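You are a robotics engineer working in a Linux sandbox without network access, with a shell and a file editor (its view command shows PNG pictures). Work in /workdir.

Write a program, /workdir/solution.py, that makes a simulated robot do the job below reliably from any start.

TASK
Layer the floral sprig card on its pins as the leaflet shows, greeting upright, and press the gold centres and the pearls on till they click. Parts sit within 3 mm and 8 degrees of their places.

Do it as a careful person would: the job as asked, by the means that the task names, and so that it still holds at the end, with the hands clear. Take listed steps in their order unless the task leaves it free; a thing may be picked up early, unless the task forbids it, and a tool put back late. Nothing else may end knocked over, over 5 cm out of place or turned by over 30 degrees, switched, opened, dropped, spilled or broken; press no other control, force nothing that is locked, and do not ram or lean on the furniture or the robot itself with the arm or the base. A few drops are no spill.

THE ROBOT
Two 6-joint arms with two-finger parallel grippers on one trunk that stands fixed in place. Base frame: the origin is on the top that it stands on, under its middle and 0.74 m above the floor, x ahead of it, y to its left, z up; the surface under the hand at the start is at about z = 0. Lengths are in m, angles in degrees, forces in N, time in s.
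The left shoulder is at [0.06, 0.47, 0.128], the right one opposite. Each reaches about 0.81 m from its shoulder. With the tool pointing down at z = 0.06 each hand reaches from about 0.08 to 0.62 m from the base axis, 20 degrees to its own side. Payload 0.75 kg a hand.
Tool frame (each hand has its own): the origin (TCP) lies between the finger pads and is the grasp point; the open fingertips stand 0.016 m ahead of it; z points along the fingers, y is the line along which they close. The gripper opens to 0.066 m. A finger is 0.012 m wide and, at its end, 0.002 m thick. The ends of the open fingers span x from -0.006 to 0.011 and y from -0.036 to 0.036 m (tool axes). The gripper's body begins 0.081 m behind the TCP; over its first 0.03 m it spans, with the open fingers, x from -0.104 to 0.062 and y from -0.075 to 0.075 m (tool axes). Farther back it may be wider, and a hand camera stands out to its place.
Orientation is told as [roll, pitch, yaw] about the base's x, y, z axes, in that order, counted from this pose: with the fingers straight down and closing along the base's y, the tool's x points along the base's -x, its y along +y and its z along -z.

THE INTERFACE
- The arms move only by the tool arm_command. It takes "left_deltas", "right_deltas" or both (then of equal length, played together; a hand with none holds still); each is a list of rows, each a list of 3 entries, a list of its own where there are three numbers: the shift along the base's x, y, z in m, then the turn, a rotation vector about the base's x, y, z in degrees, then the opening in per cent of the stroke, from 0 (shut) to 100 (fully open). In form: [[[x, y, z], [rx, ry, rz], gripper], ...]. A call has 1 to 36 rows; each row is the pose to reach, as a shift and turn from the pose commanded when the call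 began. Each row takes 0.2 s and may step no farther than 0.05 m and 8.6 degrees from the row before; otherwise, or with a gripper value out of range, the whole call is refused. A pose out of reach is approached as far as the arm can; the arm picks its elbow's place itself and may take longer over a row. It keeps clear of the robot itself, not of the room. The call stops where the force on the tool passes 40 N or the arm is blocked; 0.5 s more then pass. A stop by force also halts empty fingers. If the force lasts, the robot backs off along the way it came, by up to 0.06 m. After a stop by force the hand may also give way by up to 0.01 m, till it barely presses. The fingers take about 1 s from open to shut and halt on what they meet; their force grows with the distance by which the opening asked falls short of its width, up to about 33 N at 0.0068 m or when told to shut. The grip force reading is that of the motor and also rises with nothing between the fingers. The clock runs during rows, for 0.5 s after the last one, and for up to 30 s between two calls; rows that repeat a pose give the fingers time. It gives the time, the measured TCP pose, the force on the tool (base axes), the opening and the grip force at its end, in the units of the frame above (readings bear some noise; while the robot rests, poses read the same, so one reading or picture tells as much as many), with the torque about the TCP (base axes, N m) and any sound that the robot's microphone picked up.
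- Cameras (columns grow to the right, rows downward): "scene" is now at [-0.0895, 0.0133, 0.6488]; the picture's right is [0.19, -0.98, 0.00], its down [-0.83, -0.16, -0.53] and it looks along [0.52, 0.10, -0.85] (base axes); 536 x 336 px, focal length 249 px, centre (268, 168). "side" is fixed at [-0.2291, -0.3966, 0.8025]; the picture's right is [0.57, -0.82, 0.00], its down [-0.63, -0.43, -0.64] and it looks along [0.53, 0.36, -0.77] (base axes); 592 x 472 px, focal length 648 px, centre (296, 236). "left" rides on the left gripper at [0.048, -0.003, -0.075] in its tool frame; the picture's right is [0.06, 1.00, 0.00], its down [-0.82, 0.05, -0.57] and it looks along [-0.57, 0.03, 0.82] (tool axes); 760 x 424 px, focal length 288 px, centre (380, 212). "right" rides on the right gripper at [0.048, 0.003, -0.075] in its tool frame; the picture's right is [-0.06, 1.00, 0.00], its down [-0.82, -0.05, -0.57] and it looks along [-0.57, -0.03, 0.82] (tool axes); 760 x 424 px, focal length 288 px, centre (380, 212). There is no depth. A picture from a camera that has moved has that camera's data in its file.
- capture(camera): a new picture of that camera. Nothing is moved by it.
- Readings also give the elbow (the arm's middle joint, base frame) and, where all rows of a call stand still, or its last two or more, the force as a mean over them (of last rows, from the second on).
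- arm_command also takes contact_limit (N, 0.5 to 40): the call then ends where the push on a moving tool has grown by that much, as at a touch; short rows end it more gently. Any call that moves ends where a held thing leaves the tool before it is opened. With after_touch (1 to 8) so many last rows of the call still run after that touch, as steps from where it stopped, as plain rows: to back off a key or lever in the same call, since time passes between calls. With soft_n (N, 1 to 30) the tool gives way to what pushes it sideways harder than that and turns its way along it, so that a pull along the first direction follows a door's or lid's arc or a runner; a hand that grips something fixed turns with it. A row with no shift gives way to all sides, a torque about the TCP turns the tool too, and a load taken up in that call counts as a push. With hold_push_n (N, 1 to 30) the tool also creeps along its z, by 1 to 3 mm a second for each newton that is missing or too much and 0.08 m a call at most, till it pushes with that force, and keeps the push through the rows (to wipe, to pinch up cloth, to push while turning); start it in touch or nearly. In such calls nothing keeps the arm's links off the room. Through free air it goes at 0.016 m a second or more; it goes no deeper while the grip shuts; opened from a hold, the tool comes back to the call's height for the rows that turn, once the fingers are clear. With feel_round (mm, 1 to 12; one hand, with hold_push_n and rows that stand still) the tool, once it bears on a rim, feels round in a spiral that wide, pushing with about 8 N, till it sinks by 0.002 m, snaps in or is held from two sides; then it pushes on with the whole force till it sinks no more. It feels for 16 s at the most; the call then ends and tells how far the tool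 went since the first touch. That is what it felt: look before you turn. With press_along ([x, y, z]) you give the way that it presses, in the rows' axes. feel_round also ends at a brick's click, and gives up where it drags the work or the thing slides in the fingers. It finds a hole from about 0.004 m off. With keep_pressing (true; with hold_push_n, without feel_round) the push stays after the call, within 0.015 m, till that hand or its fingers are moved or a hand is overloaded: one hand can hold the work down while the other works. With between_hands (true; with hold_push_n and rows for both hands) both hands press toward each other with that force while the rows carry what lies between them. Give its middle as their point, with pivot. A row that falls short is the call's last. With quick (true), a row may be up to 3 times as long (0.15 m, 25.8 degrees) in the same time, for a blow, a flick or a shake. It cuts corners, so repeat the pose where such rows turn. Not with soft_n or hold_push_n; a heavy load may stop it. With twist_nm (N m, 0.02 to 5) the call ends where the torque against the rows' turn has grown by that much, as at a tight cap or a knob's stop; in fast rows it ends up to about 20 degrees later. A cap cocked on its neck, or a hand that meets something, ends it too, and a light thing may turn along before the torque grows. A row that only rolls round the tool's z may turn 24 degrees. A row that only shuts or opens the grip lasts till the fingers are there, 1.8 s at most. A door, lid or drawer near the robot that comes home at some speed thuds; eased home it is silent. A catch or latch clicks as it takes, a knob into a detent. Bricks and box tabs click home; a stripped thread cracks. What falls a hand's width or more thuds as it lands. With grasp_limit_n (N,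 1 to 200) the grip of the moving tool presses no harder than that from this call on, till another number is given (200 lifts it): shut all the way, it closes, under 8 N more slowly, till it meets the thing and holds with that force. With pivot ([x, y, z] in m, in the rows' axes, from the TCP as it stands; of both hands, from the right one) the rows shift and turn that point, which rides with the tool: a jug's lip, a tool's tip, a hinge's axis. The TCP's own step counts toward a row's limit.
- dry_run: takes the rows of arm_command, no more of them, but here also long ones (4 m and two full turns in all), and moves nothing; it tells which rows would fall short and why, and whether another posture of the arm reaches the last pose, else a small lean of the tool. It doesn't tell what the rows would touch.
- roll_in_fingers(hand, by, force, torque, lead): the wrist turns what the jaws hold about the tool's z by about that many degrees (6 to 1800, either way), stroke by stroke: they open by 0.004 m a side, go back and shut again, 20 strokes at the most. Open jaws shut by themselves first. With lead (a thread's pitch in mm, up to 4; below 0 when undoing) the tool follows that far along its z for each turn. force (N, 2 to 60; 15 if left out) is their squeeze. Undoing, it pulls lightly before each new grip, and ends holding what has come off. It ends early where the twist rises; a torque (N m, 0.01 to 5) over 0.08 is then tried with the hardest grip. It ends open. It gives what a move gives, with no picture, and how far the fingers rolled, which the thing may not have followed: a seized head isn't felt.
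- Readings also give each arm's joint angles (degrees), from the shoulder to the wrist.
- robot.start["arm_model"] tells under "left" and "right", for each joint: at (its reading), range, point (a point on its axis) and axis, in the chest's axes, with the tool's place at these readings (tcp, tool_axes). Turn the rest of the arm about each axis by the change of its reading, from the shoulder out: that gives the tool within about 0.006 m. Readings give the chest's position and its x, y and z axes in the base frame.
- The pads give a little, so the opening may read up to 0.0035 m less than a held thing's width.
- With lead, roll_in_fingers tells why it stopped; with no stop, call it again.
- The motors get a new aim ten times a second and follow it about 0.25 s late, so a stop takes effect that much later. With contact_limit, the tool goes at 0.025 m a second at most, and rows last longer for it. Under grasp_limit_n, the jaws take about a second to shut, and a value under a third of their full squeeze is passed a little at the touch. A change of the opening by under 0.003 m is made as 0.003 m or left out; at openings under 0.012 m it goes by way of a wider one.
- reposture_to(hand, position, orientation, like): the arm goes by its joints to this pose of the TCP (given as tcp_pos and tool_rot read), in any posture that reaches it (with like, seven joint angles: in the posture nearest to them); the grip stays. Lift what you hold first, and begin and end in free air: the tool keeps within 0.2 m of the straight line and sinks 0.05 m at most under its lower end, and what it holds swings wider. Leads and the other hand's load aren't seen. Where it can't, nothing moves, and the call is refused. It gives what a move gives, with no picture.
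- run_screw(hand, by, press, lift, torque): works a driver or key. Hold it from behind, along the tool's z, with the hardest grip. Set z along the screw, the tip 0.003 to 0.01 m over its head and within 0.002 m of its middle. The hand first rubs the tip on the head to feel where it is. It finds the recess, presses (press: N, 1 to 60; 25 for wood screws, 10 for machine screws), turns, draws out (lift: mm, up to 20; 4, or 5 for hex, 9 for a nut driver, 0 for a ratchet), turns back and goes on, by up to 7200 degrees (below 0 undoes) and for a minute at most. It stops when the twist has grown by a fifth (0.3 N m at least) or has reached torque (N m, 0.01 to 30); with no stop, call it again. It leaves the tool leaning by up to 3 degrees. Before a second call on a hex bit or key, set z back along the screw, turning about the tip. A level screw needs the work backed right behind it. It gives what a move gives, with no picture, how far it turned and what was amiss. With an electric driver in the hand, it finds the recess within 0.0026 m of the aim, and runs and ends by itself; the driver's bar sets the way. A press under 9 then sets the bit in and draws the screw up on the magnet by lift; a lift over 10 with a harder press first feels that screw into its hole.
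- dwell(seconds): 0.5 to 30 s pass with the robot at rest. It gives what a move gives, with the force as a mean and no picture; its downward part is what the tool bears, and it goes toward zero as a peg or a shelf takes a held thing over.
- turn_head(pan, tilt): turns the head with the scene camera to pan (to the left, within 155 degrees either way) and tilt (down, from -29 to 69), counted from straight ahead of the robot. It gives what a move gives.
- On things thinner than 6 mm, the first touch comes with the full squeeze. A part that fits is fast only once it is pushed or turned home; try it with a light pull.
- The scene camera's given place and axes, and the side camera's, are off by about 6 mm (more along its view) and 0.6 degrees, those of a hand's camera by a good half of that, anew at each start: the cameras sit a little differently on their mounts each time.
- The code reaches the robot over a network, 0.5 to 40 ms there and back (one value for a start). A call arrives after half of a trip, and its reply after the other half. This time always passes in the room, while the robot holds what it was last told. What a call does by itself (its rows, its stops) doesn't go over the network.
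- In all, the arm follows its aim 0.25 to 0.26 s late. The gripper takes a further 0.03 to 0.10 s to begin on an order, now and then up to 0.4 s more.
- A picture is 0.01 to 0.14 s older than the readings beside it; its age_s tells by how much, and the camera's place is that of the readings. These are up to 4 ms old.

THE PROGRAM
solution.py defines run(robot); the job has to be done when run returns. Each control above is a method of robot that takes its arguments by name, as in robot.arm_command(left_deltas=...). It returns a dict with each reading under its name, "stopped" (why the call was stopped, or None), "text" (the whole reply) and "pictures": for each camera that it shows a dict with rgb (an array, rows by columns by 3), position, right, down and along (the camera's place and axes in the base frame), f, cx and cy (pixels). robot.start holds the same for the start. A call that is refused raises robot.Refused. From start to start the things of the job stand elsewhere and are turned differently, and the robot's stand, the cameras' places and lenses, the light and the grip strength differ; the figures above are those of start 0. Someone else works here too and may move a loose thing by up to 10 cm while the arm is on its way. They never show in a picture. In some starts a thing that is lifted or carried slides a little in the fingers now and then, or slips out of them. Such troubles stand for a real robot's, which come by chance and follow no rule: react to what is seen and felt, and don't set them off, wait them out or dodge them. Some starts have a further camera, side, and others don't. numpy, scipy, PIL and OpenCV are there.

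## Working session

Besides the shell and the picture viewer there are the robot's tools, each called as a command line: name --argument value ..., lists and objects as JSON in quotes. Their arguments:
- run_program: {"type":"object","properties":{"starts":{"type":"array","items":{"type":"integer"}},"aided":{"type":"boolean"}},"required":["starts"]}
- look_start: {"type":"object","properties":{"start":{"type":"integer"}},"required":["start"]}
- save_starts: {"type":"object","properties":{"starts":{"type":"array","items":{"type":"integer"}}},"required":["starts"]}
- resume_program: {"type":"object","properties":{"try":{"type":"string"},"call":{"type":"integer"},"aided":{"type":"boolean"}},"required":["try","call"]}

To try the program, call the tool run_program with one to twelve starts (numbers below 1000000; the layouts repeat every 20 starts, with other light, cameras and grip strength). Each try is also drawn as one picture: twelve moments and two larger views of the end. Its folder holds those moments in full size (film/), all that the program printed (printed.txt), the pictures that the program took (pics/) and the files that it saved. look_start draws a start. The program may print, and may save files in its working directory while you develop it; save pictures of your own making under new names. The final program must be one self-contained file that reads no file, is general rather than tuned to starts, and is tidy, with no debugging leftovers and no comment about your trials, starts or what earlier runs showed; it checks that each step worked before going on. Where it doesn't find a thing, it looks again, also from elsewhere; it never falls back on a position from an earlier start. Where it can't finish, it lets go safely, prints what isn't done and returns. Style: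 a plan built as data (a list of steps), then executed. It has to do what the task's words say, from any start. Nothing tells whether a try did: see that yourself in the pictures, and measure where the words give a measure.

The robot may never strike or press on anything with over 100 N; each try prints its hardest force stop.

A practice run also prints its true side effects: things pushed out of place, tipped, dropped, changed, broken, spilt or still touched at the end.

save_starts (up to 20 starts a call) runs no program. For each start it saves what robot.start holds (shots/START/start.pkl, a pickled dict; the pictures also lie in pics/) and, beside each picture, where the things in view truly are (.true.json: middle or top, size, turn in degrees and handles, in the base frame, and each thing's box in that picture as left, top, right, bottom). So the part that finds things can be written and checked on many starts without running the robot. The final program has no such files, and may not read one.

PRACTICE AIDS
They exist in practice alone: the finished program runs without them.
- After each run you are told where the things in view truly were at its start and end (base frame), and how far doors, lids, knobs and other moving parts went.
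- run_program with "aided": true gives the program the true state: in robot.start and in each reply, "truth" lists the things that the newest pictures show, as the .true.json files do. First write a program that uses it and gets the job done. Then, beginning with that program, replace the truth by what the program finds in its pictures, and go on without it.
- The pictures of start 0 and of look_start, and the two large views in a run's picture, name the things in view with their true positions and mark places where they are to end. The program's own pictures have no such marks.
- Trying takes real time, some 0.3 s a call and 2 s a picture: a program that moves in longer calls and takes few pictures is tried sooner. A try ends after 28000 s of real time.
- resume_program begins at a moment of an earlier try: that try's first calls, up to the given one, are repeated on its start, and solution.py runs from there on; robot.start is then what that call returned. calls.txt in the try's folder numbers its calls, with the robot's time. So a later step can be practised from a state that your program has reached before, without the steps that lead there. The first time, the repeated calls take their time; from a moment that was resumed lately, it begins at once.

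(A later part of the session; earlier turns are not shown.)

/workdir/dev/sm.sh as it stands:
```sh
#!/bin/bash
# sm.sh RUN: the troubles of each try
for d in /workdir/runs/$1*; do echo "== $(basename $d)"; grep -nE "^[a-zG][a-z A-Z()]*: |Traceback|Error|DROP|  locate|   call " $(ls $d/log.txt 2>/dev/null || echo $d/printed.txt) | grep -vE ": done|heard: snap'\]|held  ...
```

run_program --starts '[22,23,26,29,32,35]' --aided true

```text
start 22: the program ran to its end; ended at 319 s after 155 calls; force stops 0; side effects: none; picture: runs/029_start22/film.png
truly, at the start (base frame, m): inked panel middle [0.248, 0.27, 0.024], turned -90.0 degrees; sprig stem middle [0.375, 0.273, 0.023], turned -90.0 degrees; leaf pair middle [0.393, -0.255, 0.022], turned -90.0 degrees; large pink blossom middle [0.305, -0.177, 0.026], turned -90.0 degrees; small pink blossom middle [0.217, -0.106, 0.025], turned -90.0 degrees; leaf pair middle [0.305, -0.255, 0.022], turned -90.0 degrees; large orange blossom middle [0.217, -0.177, 0.026], turned -90.0 degrees; small orange blossom middle [0.393, -0.106, 0.025], turned -90.0 degrees; leaf pair middle [0.217, -0.255, 0.022], turned -90.0 degrees; large yellow blossom middle [0.393, -0.177, 0.026], turned -90.0 degrees; small yellow blossom middle [0.305, -0.106, 0.025], turned -90.0 degrees; greeting banner middle [0.416, 0.04, 0.025], turned -90.0 degrees; gold flower centre middle [0.428, 0.217, 0.016], turned 35.0 degrees; gold flower centre middle [0.428, 0.182, 0.016], turned -104.0 degrees; gold flower centre middle [0.36, 0.04, 0.016], turned -90.0 degrees; white pearl middle [0.435, -0.185, 0.015], turned 33.0 degrees
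truly, at the end (base frame, m): inked panel middle [0.258, 0.041, 0.015], turned -90.0 degrees; sprig stem middle [0.292, 0.115, 0.016], turned -90.0 degrees; leaf pair middle [0.393, -0.255, 0.022], turned -90.0 degrees; large pink blossom middle [0.305, -0.177, 0.026], turned -90.0 degrees; small pink blossom middle [0.217, -0.106, 0.025], turned -90.0 degrees; leaf pair middle [0.305, -0.255, 0.022], turned -90.0 degrees; large orange blossom middle [0.217, -0.177, 0.026], turned -90.0 degrees; small orange blossom middle [0.393, -0.106, 0.025], turned -90.0 degrees; leaf pair middle [0.217, -0.255, 0.022], turned -90.0 degrees; large yellow blossom middle [0.393, -0.177, 0.026], turned -90.0 degrees; small yellow blossom middle [0.305, -0.106, 0.025], turned -90.0 degrees; greeting banner middle [0.416, 0.04, 0.025], turned -90.0 degrees; gold flower centre middle [0.428, 0.217, 0.016], turned 35.0 degrees; gold flower centre middle [0.428, 0.182, 0.016], turned -104.0 degrees; gold flower centre middle [0.36, 0.04, 0.016], turned -90.0 degrees; white pearl middle [0.435, -0.185, 0.015], turned 33.0 degrees
DROP stem [-6. 23. 62.]
stem: staged
stem: it was not found
stem: it was not found
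Gave up: stem failed 3 times. Not done: stem, leaves (pink pin), leave
calls 155 pics 48 real 289 cpu 15

start 23: the program ran to its end; ended at 1652 s after 1215 calls; force stops 0; side effects: none; picture: runs/029_start23/film.png
truly, at the start (base frame, m): inked panel middle [0.198, 0.22, 0.024], turned -90.0 degrees; sprig stem middle [0.325, 0.223, 0.023], turned -90.0 degrees; leaf pair middle [0.343, -0.305, 0.022], turned -90.0 degrees; large pink blossom middle [0.255, -0.227, 0.026], turned -90.0 degrees; small pink blossom middle [0.167, -0.156, 0.025], turned -90.0 degrees; leaf pair middle [0.255, -0.305, 0.022], turned -90.0 degrees; large orange blossom middle [0.167, -0.227, 0.026], turned -90.0 degrees; small orange blossom middle [0.343, -0.156, 0.025], turned -90.0 degrees; leaf pair middle [0.167, -0.305, 0.022], turned -90.0 degrees; large yellow blossom middle [0.343, -0.227, 0.026], turned -90.0 degrees; small yellow blossom middle [0.255, -0.156, 0.025], turned -90.0 degrees; greeting banner middle [0.366, -0.01, 0.025], turned -90.0 degrees; gold flower centre middle [0.31, 0.09, 0.016], turned -90.0 degrees; gold flower centre middle [0.367, 0.114, 0.016], turned 158.0 degrees; gold flower centre middle [0.364, -0.09, 0.016], turned 161.0 degrees; white pearl middle [0.384, -0.061, 0.015], turned 115.0 degrees
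truly, at the end (base frame, m): inked panel middle [0.207, -0.01, 0.015], turned -90.0 degrees; sprig stem middle [0.208, -0.01, 0.018], turned -90.0 degrees; leaf pair middle [0.213, 0.032, 0.02], turned -160.0 degrees; large pink blossom middle [0.213, 0.032, 0.026], turned -18.0 degrees; small pink blossom middle [0.213, 0.032, 0.029], turned -53.0 degrees; leaf pair middle [0.228, -0.012, 0.02], turned 169.0 degrees; large orange blossom middle [0.228, -0.013, 0.026], turned -79.0 degrees; small orange blossom middle [0.228, -0.012, 0.029], turned 179.0 degrees; leaf pair middle [0.216, -0.056, 0.02], turned -27.0 degrees; large yellow blossom middle [0.215, -0.057, 0.026], turned -55.0 degrees; small yellow blossom middle [0.215, -0.057, 0.029], turned -90.0 degrees; greeting banner middle [0.165, -0.011, 0.019], turned -90.0 degrees; gold flower centre middle [0.215, -0.056, 0.036], turned -127.0 degrees; gold flower centre middle [0.212, 0.033, 0.036], turned 140.0 degrees; gold flower centre middle [0.228, -0.012, 0.036], turned 168.0 degrees; white pearl middle [0.165, -0.051, 0.027], turned 35.0 degrees
DROP leaves 3 [-42.   3.  63.]
leaves (pink pin): staged
DROP large pink [-44.   6.  44.]
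large pink (pink pin): staged
large pink (pink pin): it has to be taken anew
large pink (pink pin): it is not in the fingers
large pink (pink pin): it is not in the fingers
large pink (pink pin): the left arm was stopped: stopped in row 1 (lef
large pink (pink pin): the left arm was stopped: stopped in row 1 (lef
large pink (pink pin): it is not in the fingers
large pink (pink pin): it is not in the fingers
large pink (pink pin): it is not in the fingers
DROP large orange [ 2. 22. 42.]
large orange (orange pin): staged
large orange (orange pin): it has to be taken anew
large orange (orange pin): it has to be taken anew
DROP large yellow [116.  55.  62.]
large yellow (yellow pin): staged
DROP small pink [136. -36.  64.]
small pink (pink pin): staged
DROP small orange [ 3. 20. 53.]
small orange (orange pin): staged
DROP centre 1 [-112.  132.   61.]
centre (pink pin): staged
DROP banner [  1. -44.  34.]
banner: staged
banner: it has to be taken anew
pearl (left pin): the fingers missed it
DROP pearl 1 [ 54. 177.  39.]
pearl (left pin): staged
pearl (left pin): it has to be taken anew
calls 1215 pics 297 real 2274 cpu 151

start 26: the program ran to its end; ended at 874 s after 583 calls; force stops 0; side effects: none; picture: runs/029_start26/film.png
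truly, at the start (base frame, m): inked panel middle [0.198, 0.22, 0.024], turned -90.0 degrees; sprig stem middle [0.325, 0.223, 0.023], turned -90.0 degrees; leaf pair middle [0.343, -0.305, 0.022], turned -90.0 degrees; large pink blossom middle [0.255, -0.227, 0.026], turned -90.0 degrees; small pink blossom middle [0.167, -0.156, 0.025], turned -90.0 degrees; leaf pair middle [0.255, -0.305, 0.022], turned -90.0 degrees; large orange blossom middle [0.167, -0.227, 0.026], turned -90.0 degrees; small orange blossom middle [0.343, -0.156, 0.025], turned -90.0 degrees; leaf pair middle [0.167, -0.305, 0.022], turned -90.0 degrees; large yellow blossom middle [0.343, -0.227, 0.026], turned -90.0 degrees; small yellow blossom middle [0.255, -0.156, 0.025], turned -90.0 degrees; greeting banner middle [0.366, -0.01, 0.025], turned -90.0 degrees; gold flower centre middle [0.31, 0.09, 0.016], turned -90.0 degrees; gold flower centre middle [0.351, -0.101, 0.016], turned 83.0 degrees; gold flower centre middle [0.385, 0.18, 0.016], turned -133.0 degrees; white pearl middle [0.366, 0.06, 0.015], turned 29.0 degrees
truly, at the end (base frame, m): inked panel middle [0.206, -0.01, 0.015], turned -90.0 degrees; sprig stem middle [0.208, -0.01, 0.018], turned -90.0 degrees; leaf pair middle [0.212, 0.032, 0.02], turned -162.0 degrees; large pink blossom middle [0.212, 0.031, 0.026], turned -91.0 degrees; small pink blossom middle [0.213, 0.032, 0.029], turned -55.0 degrees; leaf pair middle [0.228, -0.012, 0.02], turned 172.0 degrees; large orange blossom middle [0.228, -0.014, 0.026], turned -73.0 degrees; small orange blossom middle [0.343, -0.156, 0.025], turned -90.0 degrees; leaf pair middle [0.215, -0.056, 0.02], turned -25.0 degrees; large yellow blossom middle [0.216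, -0.058, 0.026], turned -57.0 degrees; small yellow blossom middle [0.255, -0.156, 0.025], turned -90.0 degrees; greeting banner middle [0.366, -0.01, 0.025], turned -90.0 degrees; gold flower centre middle [0.31, 0.09, 0.016], turned -90.0 degrees; gold flower centre middle [0.351, -0.101, 0.016], turned 83.0 degrees; gold flower centre middle [0.385, 0.18, 0.016], turned -133.0 degrees; white pearl middle [0.366, 0.06, 0.015], turned 29.0 degrees
DROP stem [ 3. 21. 38.]
stem: staged
stem: it has to be taken anew
DROP leaves 3 [-41.   2.  38.]
leaves (pink pin): staged
leaves (pink pin): the right arm cannot reach [-40.  40.  62.]
leaves (pink pin): the right arm cannot reach [-35.  43.  62.]
DROP leaves 2 [ 1. 21. 40.]
leaves (orange pin): staged
DROP large pink [60. 17. 62.]
large pink (pink pin): staged
DROP large orange [219. -41.  51.]
large orange (orange pin): staged
DROP large yellow [45.  7. 43.]
large yellow (yellow pin): staged
DROP small pink [-42.   7.  42.]
small pink (pink pin): staged
small pink (pink pin): it has to be taken anew
small pink (pink pin): it was not found
small pink (pink pin): it was not found
Gave up: small pink (pink pin) failed 4 times. Not done: small pink (p
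calls 583 pics 158 real 1081 cpu 67

start 29: the program ran to its end; ended at 396 s after 227 calls; force stops 0; side effects: none; picture: runs/029_start29/film.png
truly, at the start (base frame, m): inked panel middle [0.148, 0.22, 0.024], turned -90.0 degrees; sprig stem middle [0.275, 0.223, 0.023], turned -90.0 degrees; leaf pair middle [0.293, -0.305, 0.022], turned -90.0 degrees; large pink blossom middle [0.205, -0.227, 0.026], turned -90.0 degrees; small pink blossom middle [0.117, -0.156, 0.025], turned -90.0 degrees; leaf pair middle [0.205, -0.305, 0.022], turned -90.0 degrees; large orange blossom middle [0.117, -0.227, 0.026], turned -90.0 degrees; small orange blossom middle [0.293, -0.156, 0.025], turned -90.0 degrees; leaf pair middle [0.117, -0.305, 0.022], turned -90.0 degrees; large yellow blossom middle [0.293, -0.227, 0.026], turned -90.0 degrees; small yellow blossom middle [0.205, -0.156, 0.025], turned -90.0 degrees; greeting banner middle [0.316, -0.01, 0.025], turned -90.0 degrees; gold flower centre middle [0.318, -0.093, 0.016], turned 10.0 degrees; gold flower centre middle [0.26, 0.04, 0.016], turned -90.0 degrees; gold flower centre middle [0.326, 0.094, 0.016], turned -4.0 degrees; white pearl middle [0.26, -0.06, 0.015], turned -90.0 degrees
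truly, at the end (base frame, m): inked panel middle [0.157, -0.01, 0.015], turned -90.0 degrees; sprig stem middle [0.158, -0.01, 0.018], turned -90.0 degrees; leaf pair middle [0.266, -0.244, 0.01], turned -91.0 degrees; large pink blossom middle [0.205, -0.227, 0.026], turned -90.0 degrees; small pink blossom middle [0.117, -0.156, 0.025], turned -90.0 degrees; leaf pair middle [0.205, -0.305, 0.022], turned -90.0 degrees; large orange blossom middle [0.117, -0.227, 0.026], turned -90.0 degrees; small orange blossom middle [0.293, -0.156, 0.025], turned -90.0 degrees; leaf pair middle [0.117, -0.305, 0.022], turned -90.0 degrees; large yellow blossom middle [0.258, -0.225, 0.015], turned -93.0 degrees; small yellow blossom middle [0.205, -0.156, 0.025], turned -90.0 degrees; greeting banner middle [0.316, -0.01, 0.025], turned -90.0 degrees; gold flower centre middle [0.318, -0.093, 0.016], turned 10.0 degrees; gold flower centre middle [0.26, 0.04, 0.016], turned -90.0 degrees; gold flower centre middle [0.326, 0.094, 0.016], turned -4.0 degrees; white pearl middle [0.26, -0.06, 0.015], turned -90.0 degrees
DROP stem [ 3. 21. 39.]
stem: staged
DROP leaves 3 [177.  91.  64.]
leaves (pink pin): staged
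leaves (pink pin): it is not in the fingers
leaves (pink pin): it was not found
leaves (pink pin): it was not found
Gave up: leaves (pink pin) failed 4 times. Not done: leaves (pink pin)
calls 227 pics 66 real 450 cpu 48

start 32: the program ran to its end; ended at 462 s after 302 calls; force stops 0; side effects: none; picture: runs/029_start32/film.png
truly, at the start (base frame, m): inked panel middle [0.198, 0.22, 0.024], turned -90.0 degrees; sprig stem middle [0.325, 0.223, 0.023], turned -90.0 degrees; leaf pair middle [0.343, -0.305, 0.022], turned -90.0 degrees; large pink blossom middle [0.255, -0.227, 0.026], turned -90.0 degrees; small pink blossom middle [0.167, -0.156, 0.025], turned -90.0 degrees; leaf pair middle [0.255, -0.305, 0.022], turned -90.0 degrees; large orange blossom middle [0.167, -0.227, 0.026], turned -90.0 degrees; small orange blossom middle [0.343, -0.156, 0.025], turned -90.0 degrees; leaf pair middle [0.167, -0.305, 0.022], turned -90.0 degrees; large yellow blossom middle [0.343, -0.227, 0.026], turned -90.0 degrees; small yellow blossom middle [0.255, -0.156, 0.025], turned -90.0 degrees; greeting banner middle [0.366, -0.01, 0.025], turned -90.0 degrees; gold flower centre middle [0.374, 0.195, 0.016], turned -47.0 degrees; gold flower centre middle [0.379, 0.091, 0.016], turned 177.0 degrees; gold flower centre middle [0.31, -0.01, 0.016], turned -90.0 degrees; white pearl middle [0.386, -0.22, 0.015], turned 177.0 degrees
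truly, at the end (base frame, m): inked panel middle [0.207, -0.01, 0.015], turned -90.0 degrees; sprig stem middle [0.208, -0.01, 0.018], turned -90.0 degrees; leaf pair middle [0.212, 0.032, 0.02], turned -161.0 degrees; large pink blossom middle [0.207, 0.034, 0.036], turned -103.0 degrees; small pink blossom middle [0.167, -0.156, 0.025], turned -90.0 degrees; leaf pair middle [0.228, -0.013, 0.02], turned 173.0 degrees; large orange blossom middle [0.167, -0.227, 0.026], turned -90.0 degrees; small orange blossom middle [0.343, -0.156, 0.025], turned -90.0 degrees; leaf pair middle [0.215, -0.056, 0.02], turned -25.0 degrees; large yellow blossom middle [0.343, -0.227, 0.026], turned -90.0 degrees; small yellow blossom middle [0.255, -0.156, 0.025], turned -90.0 degrees; greeting banner middle [0.366, -0.01, 0.025], turned -90.0 degrees; gold flower centre middle [0.374, 0.195, 0.016], turned -47.0 degrees; gold flower centre middle [0.379, 0.091, 0.016], turned 177.0 degrees; gold flower centre middle [0.31, -0.01, 0.016], turned -90.0 degrees; white pearl middle [0.386, -0.22, 0.015], turned 177.0 degrees
DROP leaves 2 [296.  48.  46.]
leaves (orange pin): staged
DROP large pink [-42.   6.  43.]
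large pink (pink pin): staged
large pink (pink pin): it was not found
large pink (pink pin): it was not found
Gave up: large pink (pink pin) failed 3 times. Not done: large pink (p
calls 302 pics 91 real 545 cpu 39

start 35: the program ran to its end; ended at 591 s after 447 calls; force stops 0; side effects: none; picture: runs/029_start35/film.png
truly, at the start (base frame, m): inked panel middle [0.248, 0.27, 0.024], turned -90.0 degrees; sprig stem middle [0.375, 0.273, 0.023], turned -90.0 degrees; leaf pair middle [0.393, -0.255, 0.022], turned -90.0 degrees; large pink blossom middle [0.305, -0.177, 0.026], turned -90.0 degrees; small pink blossom middle [0.217, -0.106, 0.025], turned -90.0 degrees; leaf pair middle [0.305, -0.255, 0.022], turned -90.0 degrees; large orange blossom middle [0.217, -0.177, 0.026], turned -90.0 degrees; small orange blossom middle [0.393, -0.106, 0.025], turned -90.0 degrees; leaf pair middle [0.217, -0.255, 0.022], turned -90.0 degrees; large yellow blossom middle [0.393, -0.177, 0.026], turned -90.0 degrees; small yellow blossom middle [0.305, -0.106, 0.025], turned -90.0 degrees; greeting banner middle [0.416, 0.04, 0.025], turned -90.0 degrees; gold flower centre middle [0.434, 0.134, 0.016], turned -90.0 degrees; gold flower centre middle [0.36, 0.09, 0.016], turned -90.0 degrees; gold flower centre middle [0.36, 0.04, 0.016], turned -90.0 degrees; white pearl middle [0.437, -0.01, 0.015], turned -139.0 degrees
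truly, at the end (base frame, m): inked panel middle [0.228, 0.04, 0.015], turned -95.0 degrees; sprig stem middle [0.229, 0.041, 0.018], turned -95.0 degrees; leaf pair middle [0.324, -0.264, 0.01], turned -80.0 degrees; large pink blossom middle [0.256, -0.181, 0.026], turned -94.0 degrees; small pink blossom middle [0.175, -0.103, 0.025], turned -95.0 degrees; leaf pair middle [0.25, -0.259, 0.022], turned -94.0 degrees; large orange blossom middle [0.169, -0.174, 0.026], turned -94.0 degrees; small orange blossom middle [0.35, -0.117, 0.025], turned -95.0 degrees; leaf pair middle [0.162, -0.251, 0.022], turned -94.0 degrees; large yellow blossom middle [0.344, -0.188, 0.026], turned -95.0 degrees; small yellow blossom middle [0.262, -0.11, 0.025], turned -95.0 degrees; greeting banner middle [0.385, 0.027, 0.025], turned -95.0 degrees; gold flower centre middle [0.411, 0.119, 0.016], turned -94.0 degrees; gold flower centre middle [0.333, 0.081, 0.016], turned -95.0 degrees; gold flower centre middle [0.329, 0.031, 0.016], turned -95.0 degrees; white pearl middle [0.403, -0.025, 0.015], turned -144.0 degrees
stem: it missed its pins
DROP leaves 3 [263. 123.  62.]
leaves (pink pin): staged
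leaves (pink pin): the fingers missed it
leaves (pink pin): it is not in the fingers
leaves (pink pin): the fingers missed it
leaves (pink pin): the fingers missed it
leaves (pink pin): the fingers missed it
leaves (pink pin): the fingers missed it
leaves (pink pin): the fingers missed it
leaves (pink pin): it is not where it was
leaves (pink pin): the fingers missed it
leaves (pink pin): the fingers missed it
leaves (pink pin): the fingers missed it
leaves (pink pin): the fingers missed it
leaves (pink pin): the fingers missed it
leaves (pink pin): the fingers missed it
Gave up: leaves (pink pin) failed 15 times. Not done: leaves (pink pin
calls 447 pics 77 real 1211 cpu 50
```

```bash
cd /workdir; dev/sm.sh 029_start22 260; dev/sm.sh 029_start29 260; dev/sm.sh 029_start32 260; dev/sm.sh 029_start35 260 | head -12
```

```text
== 029_start22
53:DROP stem [-6. 23. 62.]
54:stem: staged
61:   locate stem [-5. 22.] False truth [([-75.0, 34.0, 16.0], 0.0, 7, [0.009, 0.023])] cpu 1
66:   locate stem [-74.  54.] False truth [([-75.0, 34.0, 16.0], 0.0, 7, [0.009, 0.023])] cpu 1
76:stem: it was not found
82:   locate stem [-5. 22.] False truth [([-75.0, 34.0, 16.0], 0.0, 7, [0.009, 0.023])] cpu 1
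86:   locate stem [-74.  54.] False truth [([-75.0, 34.0, 16.0], 0.0, 7, [0.009, 0.023])] cpu 1
93:stem: it was not found
94:Gave up: stem failed 3 times. Not done: stem, leaves (pink pin), leaves (orange pin), leaves (yellow pin), large pink (pink pin), large orange (orange pin), large yellow (yellow pin), small pink (pink pin), small orange (orange pin), small yellow (yellow pi
== 029_start29
55:DROP stem [ 3. 21. 39.]
56:stem: staged
64:   locate stem [ 3. 22.] True [ 1.3 21.1 16.3] up [ 0. -0.  1.] yaw 0 (0.1, 0.1) truth [([-1.0, 1.0, 18.0], 0.0, 0, [0.016, 0.019])] cpu 1
96:DROP leaves 3 [177.  91.  64.]
97:leaves (pink pin): staged
106:leaves (pink pin): it is not in the fingers
114:   locate leaves 3 [-44.   6.] False truth [([234.0, 108.0, 10.0], -1.0, 0, [0.009, 0.012]), ([295.0, 47.0, 22.0], 0.0, 0, [0.021, 0.024]), ([295.0, -41.0, 22.0], 0.0, 0, [0.021, 0.024])] cpu 9
130:   locate leaves 3 [235. 109.] False truth [([234.0, 108.0, 10.0], -1.0, 0, [0.009, 0.012]), ([295.0, 47.0, 22.0], 0.0, 0, [0.021, 0.024]), ([295.0, -41.0, 22.0], 0.0, 0, [0.021, 0.024])] cpu 9
131:leaves (pink pin): it was not found
137:   locate leaves 3 [-44.   6.] False truth [([234.0, 108.0, 10.0], -1.0, 0, [0.009, 0.012]), ([295.0, 47.0, 22.0], 0.0, 0, [0.021, 0.024]), ([295.0, -41.0, 22.0], 0.0, 0, [0.021, 0.024])] cpu 9
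150:   locate leaves 3 [235. 109.] False truth [([234.0, 108.0, 10.0], -1.0, 0, [0.009, 0.012]), ([295.0, 47.0, 22.0], 0.0, 0, [0.021, 0.024]), ([295.0, -41.0, 22.0], 0.0, 0, [0.021, 0.024])] cpu 9
151:leaves (pink pin): it was not found
152:Gave up: leaves (pink pin) failed 4 times. Not done: leaves (pink pin), leaves (orange pin), leaves (yellow pin), large pink (pink pin), large orange (orange pin), large yellow (yellow pin), small pink (pink pin), small orange (orange pin), small yellow (y
== 029_start32
95:DROP leaves 2 [296.  48.  46.]
96:leaves (orange pin): staged
105:   locate leaves 2 [295.  48.] True [295.4  46.5  22.9] up [-0.03  0.13  0.99] yaw 0 (1, 3) truth [([-43.0, 4.0, 20.0], -71.0, 0, [0.019, 0.022]), ([295.0, 46.0, 22.0], 1.0, 0, [0.021, 0.024]), ([295.0, -42.0, 22.0], 0.0, 0, [0.021, 0.024])] cpu 9
158:DROP large pink [-42.   6.  43.]
159:large pink (pink pin): staged
167:   locate large pink [-43.   6.] False truth [([-44.0, -1.0, 36.0], -13.0, 58, [0.008, 0.064])] cpu 3
171:   locate large pink [-47.  -3.] False truth [([-44.0, -1.0, 36.0], -13.0, 58, [0.008, 0.064])] cpu 3
176:   locate large pink [-16.  -3.] False truth [([-44.0, -1.0, 36.0], -13.0, 58, [0.008, 0.064])] cpu 3
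181:large pink (pink pin): it was not found
187:   locate large pink [-43.   6.] False truth [([-44.0, -1.0, 36.0], -13.0, 58, [0.008, 0.064])] cpu 3
191:   locate large pink [-46.  -3.] False truth [([-44.0, -1.0, 36.0], -13.0, 58, [0.008, 0.064])] cpu 3
196:   locate large pink [-20.  -3.] False truth [([-44.0, -1.0, 36.0], -13.0, 58, [0.008, 0.064])] cpu 3
201:large pink (pink pin): it was not found
202:Gave up: large pink (pink pin) failed 3 times. Not done: large pink (pink pin), large orange (orange pin), large yellow (yellow pin), small pink (pink pin), small orange (orange pin), small yellow (yellow pin), centre (pink pin), centre (orange pin), centr
== 029_start35
58:stem: it missed its pins
87:DROP leaves 3 [263. 123.  62.]
88:leaves (pink pin): staged
97:   locate leaves 3 [262. 123.] False truth [([296.0, 113.0, 10.0], 3.0, 180, [0.009, 0.012]), ([295.0, 47.0, 22.0], 0.0, 0, [0.021, 0.024]), ([295.0, -41.0, 22.0], 0.0, 0, [0.021, 0.024])] cpu 8
101:   locate leaves 3 [296. 113.] True [295.5 112.9   9. ] up [0. 0. 1.] yaw 3 (0.1, 0.1) truth [([296.0, 113.0, 10.0], 3.0, 180, [0.009, 0.012]), ([295.0, 47.0, 22.0], 0.0, 0, [0.021, 0.024]), ([295.0, -41.0, 22.0], 0.0, 0, [0.021, 0.024])] cpu 8
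108:leaves (pink pin): the fingers missed it
121:leaves (pink pin): it is not in the fingers
128:   locate leaves 3 [292. 125.] True [295.9 112.5   9. ] up [ 0. -0.  1.] yaw 3 (0.1, 0.1) truth [([297.0, 107.0, 10.0], 2.0, 180, [0.009, 0.012]), ([295.0, 41.0, 22.0], 0.0, 0, [0.021, 0.024]), ([295.0, -47.0, 22.0], 0.0, 0, [0.021, 0.024])] cpu 9
135:leaves (pink pin): the fingers missed it
146:leaves (pink pin): the fingers missed it
157:leaves (pink pin): the fingers missed it
```

```bash
cd /workdir; ls; wc -l src/*; ls dev; cat dev/build.sh; cat dev/drop.py; cat dev/all.py
```

```text
__pycache__
dev
mont.py
pics
runs
shots
solution.py
src
start0
v
  110 src/a_head.py
  209 src/b_shapes.py
  343 src/c_vision.py
  363 src/d_arm.py
  299 src/e_bench.py
  105 src/f_panel.py
  294 src/g_parts.py
  126 src/h_plan.py
 1849 total
all.py
an1.py
an2.py
an3.py
an4.py
an5.py
an6.py
ba.pkl
ba.py
ba2.pkl
ba2.py
base0.py
build.sh
capfit.py
capfit2.py
col.py
crops.py
drift.py
drop.py
fake.py
fing.py
g1.py
g2.py
g3.py
g4.py
g5.py
g6.py
harness.py
id1.py
id2.py
idle.py
kin.py
lay.py
ld.py
lf.py
lib.py
lint.py
m1.py
m2.py
m3.py
m4.py
mv.py
p1.py
p2.py
p3.py
p4.py
p5.py
pearl.py
pins.py
rect.py
rl.py
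rl0.py
show.py
slides.py
sm.sh
sq.py
t2.py
t3.py
t4.py
t5.py
t6.py
t_gold.py
t_gold2.py
t_gr.py
t_mask.py
t_off.py
t_pan.py
t_scene.py
vis0.py
#!/bin/bash
# build.sh [main file]: dev build with the harness; with no argument, the final program
cd /workdir
if [ -n "$1" ]; then cat src/[a-z]_*.py dev/harness.py dev/$1 > solution.py; else cat src/[a-z]_*.py > solution.py; fi
python3 -m py_compile solution.py
# staged drops, for practising the recovery
import random
DROP = dict(armed=None, rng=None, done=set())
CHANCE = lambda k: 0 if k == 0 else 0.5
_take = Bench.take
def take(b, arm, thing):
    _take(b, arm, thing); k = STATE['k']
    if k not in DROP['done']:
        DROP['done'].add(k)
        if DROP['rng'].random() < CHANCE(k): DROP['armed'] = [DROP['rng'].choice([0, 1, 1, 2, 3, 4]), DROP['rng'].random()]
Bench.take = take
_send2 = Arm.send
def send(a, orders, openings=None, **k):
    d = DROP['armed']
    if d and a.held:
        if d[0] == 0:
            DROP['armed'] = None; asked = a.asked; orders = list(orders); n = int(d[1] * (len(orders) - 1))
            orders = (orders + orders[-1:] * 3)[:n + 3]
            _send2(a, orders, [asked] * n + [a.opening + 7] * 3, **k); print('DROP', a.held.name, a.hand[:3, 3].round())
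            _send2(a, [a.eased()] * 3, asked); a.adrift = True
            raise Trouble('staged')
        d[0] -= 1
    return _send2(a, orders, openings, **k)
Arm.send = send
def main(r):
    DROP['rng'] = random.Random(str(r.start['left_tcp_pos']) + str(r.start['pictures']['scene']['position'])); real_run(r)
def main(r): real_run(r)
```

```bash
cd /workdir; cat src/a_head* src/b_shapes*
```

```text
"""Layers the floral sprig card on its pins and presses the centres and pearls on.

Lengths are in mm and angles in radians. Poses are 4 x 4 matrices in the card's
frame: x to the card's right, y to its top, z up from the table. A hand's pose is
that of the point between its fingertips, with the tool's axes.
"""
from collections import defaultdict
from contextlib import suppress
from copy import copy
from dataclasses import dataclass, replace
from itertools import product

import cv2
import numpy as np
from scipy.spatial import cKDTree
from scipy.spatial.transform import Rotation

DEG = np.pi / 180


class Trouble(Exception):
    """A step did not work out."""


class Astray(Trouble):
    """The hands are not where they were thought to be."""


# ---------------------------------------------------------------- geometry

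def pose(p=(0, 0, 0), rot=np.eye(3)):
    out = np.eye(4)
    out[:3, :3], out[:3, 3] = rot, p
    return out


def turn(x=0.0, y=0.0, z=0.0):
    return Rotation.from_rotvec([x, y, z]).as_matrix()


def inverse(t):
    return pose(-t[:3, :3].T @ t[:3, 3], t[:3, :3].T)


def apply(t, points):
    return np.asarray(points, float) @ t[:3, :3].T + t[:3, 3]


def nudged(t, twist):
    """The pose shifted by twist[:3] and turned about its origin by twist[3:]."""
    return pose(t[:3, 3] + twist[:3], turn(*twist[3:]) @ t[:3, :3])


def difference(a, b):
    """The twist that takes pose b to pose a."""
    return np.r_[a[:3, 3] - b[:3, 3], Rotation.from_matrix(a[:3, :3] @ b[:3, :3].T).as_rotvec()]


def raised(t, height):
    return pose(t[:3, 3] + [0, 0, height], t[:3, :3])


def heading(t):
    return np.arctan2(t[1, 0] - t[0, 1], t[0, 0] + t[1, 1])


def tilt(t):
    return np.arccos(np.clip(t[2, 2], -1, 1))


def wrapped(angle, period=2 * np.pi):
    return (angle + period / 2) % period - period / 2


def unit(v):
    return v / (np.linalg.norm(v, axis=-1, keepdims=True) + 1e-12)


def ramp(x, start, end):
    return np.clip((x - start) / (end - start), 0, 1)


def spread(xy, z, lean, yaw):
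    """Covariance of a pose from its standard deviations in mm and degrees."""
    return np.diag(np.square([xy, xy, z, lean * DEG, lean * DEG, yaw * DEG]))


def turned_doubt(doubt, rot):
    both = np.kron(np.eye(2), rot)
    return both @ doubt @ both.T


def circle(radius, angles):
    return radius * np.c_[np.cos(angles), np.sin(angles)]


def at_height(points, z):
    return np.c_[points, np.broadcast_to(z, len(points))]


def along_edges(corners, spacing, closed=True):
    """Points along a polygon's edges, and the edges' directions there."""
    ends = np.roll(corners, -1, axis=0)
    points, ways = [], []
    for a, b in list(zip(corners, ends))[:None if closed else -1]:
        count = max(1, round(np.linalg.norm(b - a) / spacing))
        points.append(a + (np.arange(count)[:, None] + 0.5) / count * (b - a))
        ways.append(np.tile(unit(b - a), (count, 1)))
    return np.vstack(points), np.vstack(ways)


# ---------------------------------------------------------------- the kit's shapes

MAT_TOP = 9.0
CARD_TOP = 14.0
PANEL_TOP = 16.3
HOLE = 2.47     # radius
PINS = {'pink': (-43, 5, 35.5), 'orange': (2, 21, 35.5), 'yellow': (46, 8, 35.5),
        'left': (-41, -42, 27.5), 'right': (41, -42, 27.5)}


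class Flat:
    """A cut-out, given by its upper rim (anticlockwise), the height of its edge, and its holes."""
    halo = 0    # pixels by which its whole outline may seem swollen or shrunk

    def __init__(self, rim, edge, symmetry, holes=((0, 0),), thickness=3.7, spacing=1.5, printed=0):
        self.printed = printed      # radius within which print hides its own colour
        self.edge, self.period, self.top = edge, 2 * np.pi / symmetry, rim[:, 2].max()
        self.holes, self.thickness = at_height(np.reshape(holes, (-1, 2)), 0), thickness
        self.points, self.ways = along_edges(rim, spacing)
        self.radius = np.linalg.norm(self.points[:, :2], axis=1).max()
        self.bore = np.zeros((2, 0, 3))

    def rests(self):
        """The ways in which it may lie on a level top, as poses."""
        return [pose(rot=turn(z=yaw)) for yaw in np.arange(0, self.period, 2 / self.radius)]

    def gripped(self, axis, scale):
        """The shape squeezed along an axis, with its holes open to view."""
        shape, squeeze = copy(self), np.eye(3) + (scale - 1) * np.outer(axis, axis)
        shape.points, shape.ways = self.points @ squeeze, unit(self.ways @ squeeze)
        ring = at_height(circle(HOLE, -np.arange(24) * np.pi / 12), 0)
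        shape.bore = np.array([(self.holes[:, None] + ring @ squeeze).reshape(-1, 3),
                               np.tile(unit(np.cross(ring, [0, 0, 1]) @ squeeze), (len(self.holes), 1))])
        return shape

    def span(self, middle, yaw):
        """The middle and the width of what the fingers close on, set about that middle with that yaw."""
        across = (self.points - middle) @ turn(z=yaw)
        low, high = np.percentile(across[abs(across[:, 0]) < 6.5, 1], (0, 100))
        return middle + turn(z=yaw)[:, 1] * (low + high) / 2, high - low

    def cover(self, eye):
        facing = np.sum((eye - self.points) * np.cross(self.ways, [0, 0, 1]), axis=1) > 0
        return self.points - facing[:, None] * [0, 0, self.edge]

    def outline(self, eye):
        """Points of the outline as seen from the eye, and its direction there."""
        points, ways = self.bore
        slant = np.sum((eye - points) * np.cross(ways, [0, 0, 1]), axis=1) / eye[2]
        sight = self.thickness * np.linalg.norm((eye - points)[:, :2], axis=1) / eye[2]
        clear = 2 * HOLE * abs(slant) * self.thickness > sight ** 2
        points = points + (slant < 0)[:, None] * [0, 0, self.thickness]
        return np.vstack([self.cover(eye), points[clear]]), np.vstack([self.ways, ways[clear]])


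class Round:
    """A convex turned body, given by (radius, height) pairs."""
    period, printed, halo, holes = 0.1, 0, 1.2, np.zeros((1, 3))

    def __init__(self, profile):
        angles = np.arange(48) * np.pi / 24
        self.points = np.vstack([at_height(circle(r, angles), z) for r, z in profile])
        self.radius, _, self.top = self.points.max(axis=0)

    def rests(self):
        on_side = pose((-self.top / 2, 0, self.radius), turn(y=np.pi / 2))
        return [np.eye(4), *(pose(rot=turn(z=yaw * 20 * DEG)) @ on_side for yaw in range(18))]

    def gripped(self, axis, scale):
        return self

    def span(self, middle, yaw):
        return middle, 2 * self.radius

    def cover(self, eye):
        sight = unit(-eye)
        across = unit(np.cross(sight, [0.01, 1, 0]))
        rays = self.points - eye
        flat = rays @ np.c_[across, np.cross(across, sight)] / (rays @ sight)[:, None]
        return self.points[cv2.convexHull(np.float32(flat * 1e3), returnPoints=False)[:, 0]]

    def outline(self, eye):
        return along_edges(self.cover(eye), 0.8)


def rectangle(half_x, half_y, z, edge, spacing=3.5):
    corners = np.array([[-1, -1], [1, -1], [1, 1], [-1, 1]]) * [half_x, half_y]
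    return Flat(at_height(corners, z), edge, 2, [p[:2] for p in PINS.values()], edge, spacing)


def stem_shape(half_width=2.68, ring=7.14):
    """The stem, about its middle hole."""
    spine = np.array([(-72.8, -23.9), (-59.8, -8), *(PINS[c][:2] for c in ('pink', 'orange', 'yellow')), (71.8, 15.8)])
    spine -= PINS['orange'][:2]
    rim = []
    for line in (spine, spine[::-1]):
        ways = np.unwrap(np.arctan2(*np.diff(line, axis=0).T[::-1]))
        for joint, before, after in zip(line[1:-1], ways, ways[1:]):
            if abs(joint[0]) < 50:
                neck = np.arcsin(half_width / ring)
                rim.append(joint + circle(ring, np.linspace(before - np.pi + neck, after - neck, 13)))
            else:
                rim.append(joint + circle(half_width, [(before + after - np.pi) / 2]))
        rim.append(line[-1] + circle(half_width, ways[-1] + np.linspace(-np.pi / 2, np.pi / 2, 5)))
    return Flat(at_height(np.vstack(rim), 3.1), 3.0, 1, spine[2:5], 3.1)


def leaf_shape():
    quarter = np.array([(32.9, 0), (30.4, 2.95), (27.3, 5.53), (24.3, 7.45), (21.3, 8.84), (18.2, 9.55), (15.2, 9.45),
                        (12.1, 8.58), (9.1, 7.22), (7.1, 5.4), (4.96, 5), (3.5, 6.1), (1.8, 6.8), (0, 7.05)])
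    half = np.vstack([quarter, quarter[-2:0:-1] * [-1, 1]])
    return Flat(at_height(np.vstack([half, -half]), 2.5), 2.5, 2, thickness=2.5)


def blossom_shape(radius, height, cup):
    angles = np.array([-33, -29, -24, -18, -12, -6, 0, 6, 12, 18, 24, 29, 33]) * DEG
    radii = radius * np.interp(abs(angles) / DEG, [0, 6, 12, 18, 24, 29, 33], [1, .985, .97, .923, .873, .795, .713])
    petal = at_height(circle(radii[:, None], angles), height - cup * (radius - radii * np.cos(angles)))
    return Flat(np.vstack([petal @ turn(z=k * 72 * DEG).T for k in range(5)]), 0, 5)


def banner_shape(length=55.85, width=9.03, notch=4.7):
    half = np.array([(length, -width), (length - notch, 0), (length, width)])
    return Flat(at_height(np.vstack([half, -half]), 5.0), 5.0, 2, [(-41, 0), (41, 0)], 5.0, printed=29)


def cap_shape(radius, height, dome):
    arc = np.linspace(0, np.pi / 2, 8)
    return Round([(radius, 0), *np.c_[radius * np.cos(arc), height - dome * (1 - np.sin(arc))]])


class Ink:
    """The edges of a print, each with the ink on its left."""
    top = halo = 0

    def __init__(self, points, ways):
        self.points, self.ways = points, ways

    def outline(self, eye):
        return self.points, self.ways

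    def cover(self, eye):
        return self.points


class Fingers:
    """The edges of both fingers that the hand's own camera sees."""
    SIDE = np.array([(10.1, 15.9, -28), (4.85, 2.14, 0), (4.85, 0, 0), (-4.85, 0, 0), (-16.1, 3.2, -30)])
    top = halo = 0

    def __init__(self, opening):
        self.sides = [(self.SIDE + [0, opening / 2, 0]) * [1, sign, 1] for sign in (1, -1)]

    def outline(self, eye):
        lines = [along_edges(side[k:k + 2][::sign], 1.0, closed=False)
                 for side, sign in zip(self.sides, (1, -1)) for k in (0, 2, 3)]
        return np.vstack([p[1:-1] for p, _ in lines]), np.vstack([w[1:-1] for _, w in lines])

    def cover(self, eye):
        return self.sides[0]


@dataclass(eq=False)
class Thing:
    name: str
    colour: str
    shape: object
    rest: float                 # height of its underside where it is laid out
    pose: np.ndarray = None     # None while its place is unknown
    doubt: np.ndarray = None    # covariance of the pose
    last: tuple = (0, 135)      # where to begin to look for it
    slack: tuple = (0, 0)       # how far its height (mm) and its lean (degrees) may be off
    placed: bool = False
    fast: bool = False          # whether it has clicked home

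    @property
    def summit(self):
        return self.pose[2, 3] + self.shape.top

    @property
    def toppled(self):
        return self.pose[2, 2] < 0.5

    def footprint(self):
        """Points all over the area under it."""
        return apply(self.pose, np.vstack([self.shape.points[::3] * [share, share, 0] for share in (0.25, 0.5, 0.75, 1)]))


def kit():
    leaves, centre, pearl = leaf_shape(), cap_shape(6.25, 14, 4.9), cap_shape(5.9, 11.7, 4.8)
    things = [
        Thing('card', 'pink', rectangle(85.35, 60.4, 0.3, 0), CARD_TOP),
        Thing('mat', 'grey', rectangle(339.4, 139.5, MAT_TOP, MAT_TOP, 6), 0),
        Thing('panel', 'white', rectangle(82.29, 57.26, 2, 2), 23),
        Thing('banner', 'navy', banner_shape(), 23),
        Thing('large pink', 'pink', blossom_shape(23.3, 9.8, 0.25), 21),
        Thing('large orange', 'orange', blossom_shape(20.2, 9.8, 0.33), 21),
        Thing('large yellow', 'yellow', blossom_shape(17.74, 9.7, 0.40), 21),
        Thing('small pink', 'pink', blossom_shape(16.77, 8.9, 0.37), 21),
        Thing('small orange', 'orange', blossom_shape(14.55, 8.8, 0.54), 21),
        Thing('small yellow', 'yellow', blossom_shape(12.75, 8.8, 0.68), 21),
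        *(Thing(f'leaves {k}', 'green', leaves, 21) for k in (1, 2, 3)),
        Thing('stem', 'green', stem_shape(), 21),
        *(Thing(f'centre {k}', 'gold', centre, MAT_TOP) for k in (1, 2, 3)),
        *(Thing(f'pearl {k}', 'pearl', pearl, MAT_TOP) for k in (1, 2)),
    ]
    return {thing.name: thing for thing in things}
```

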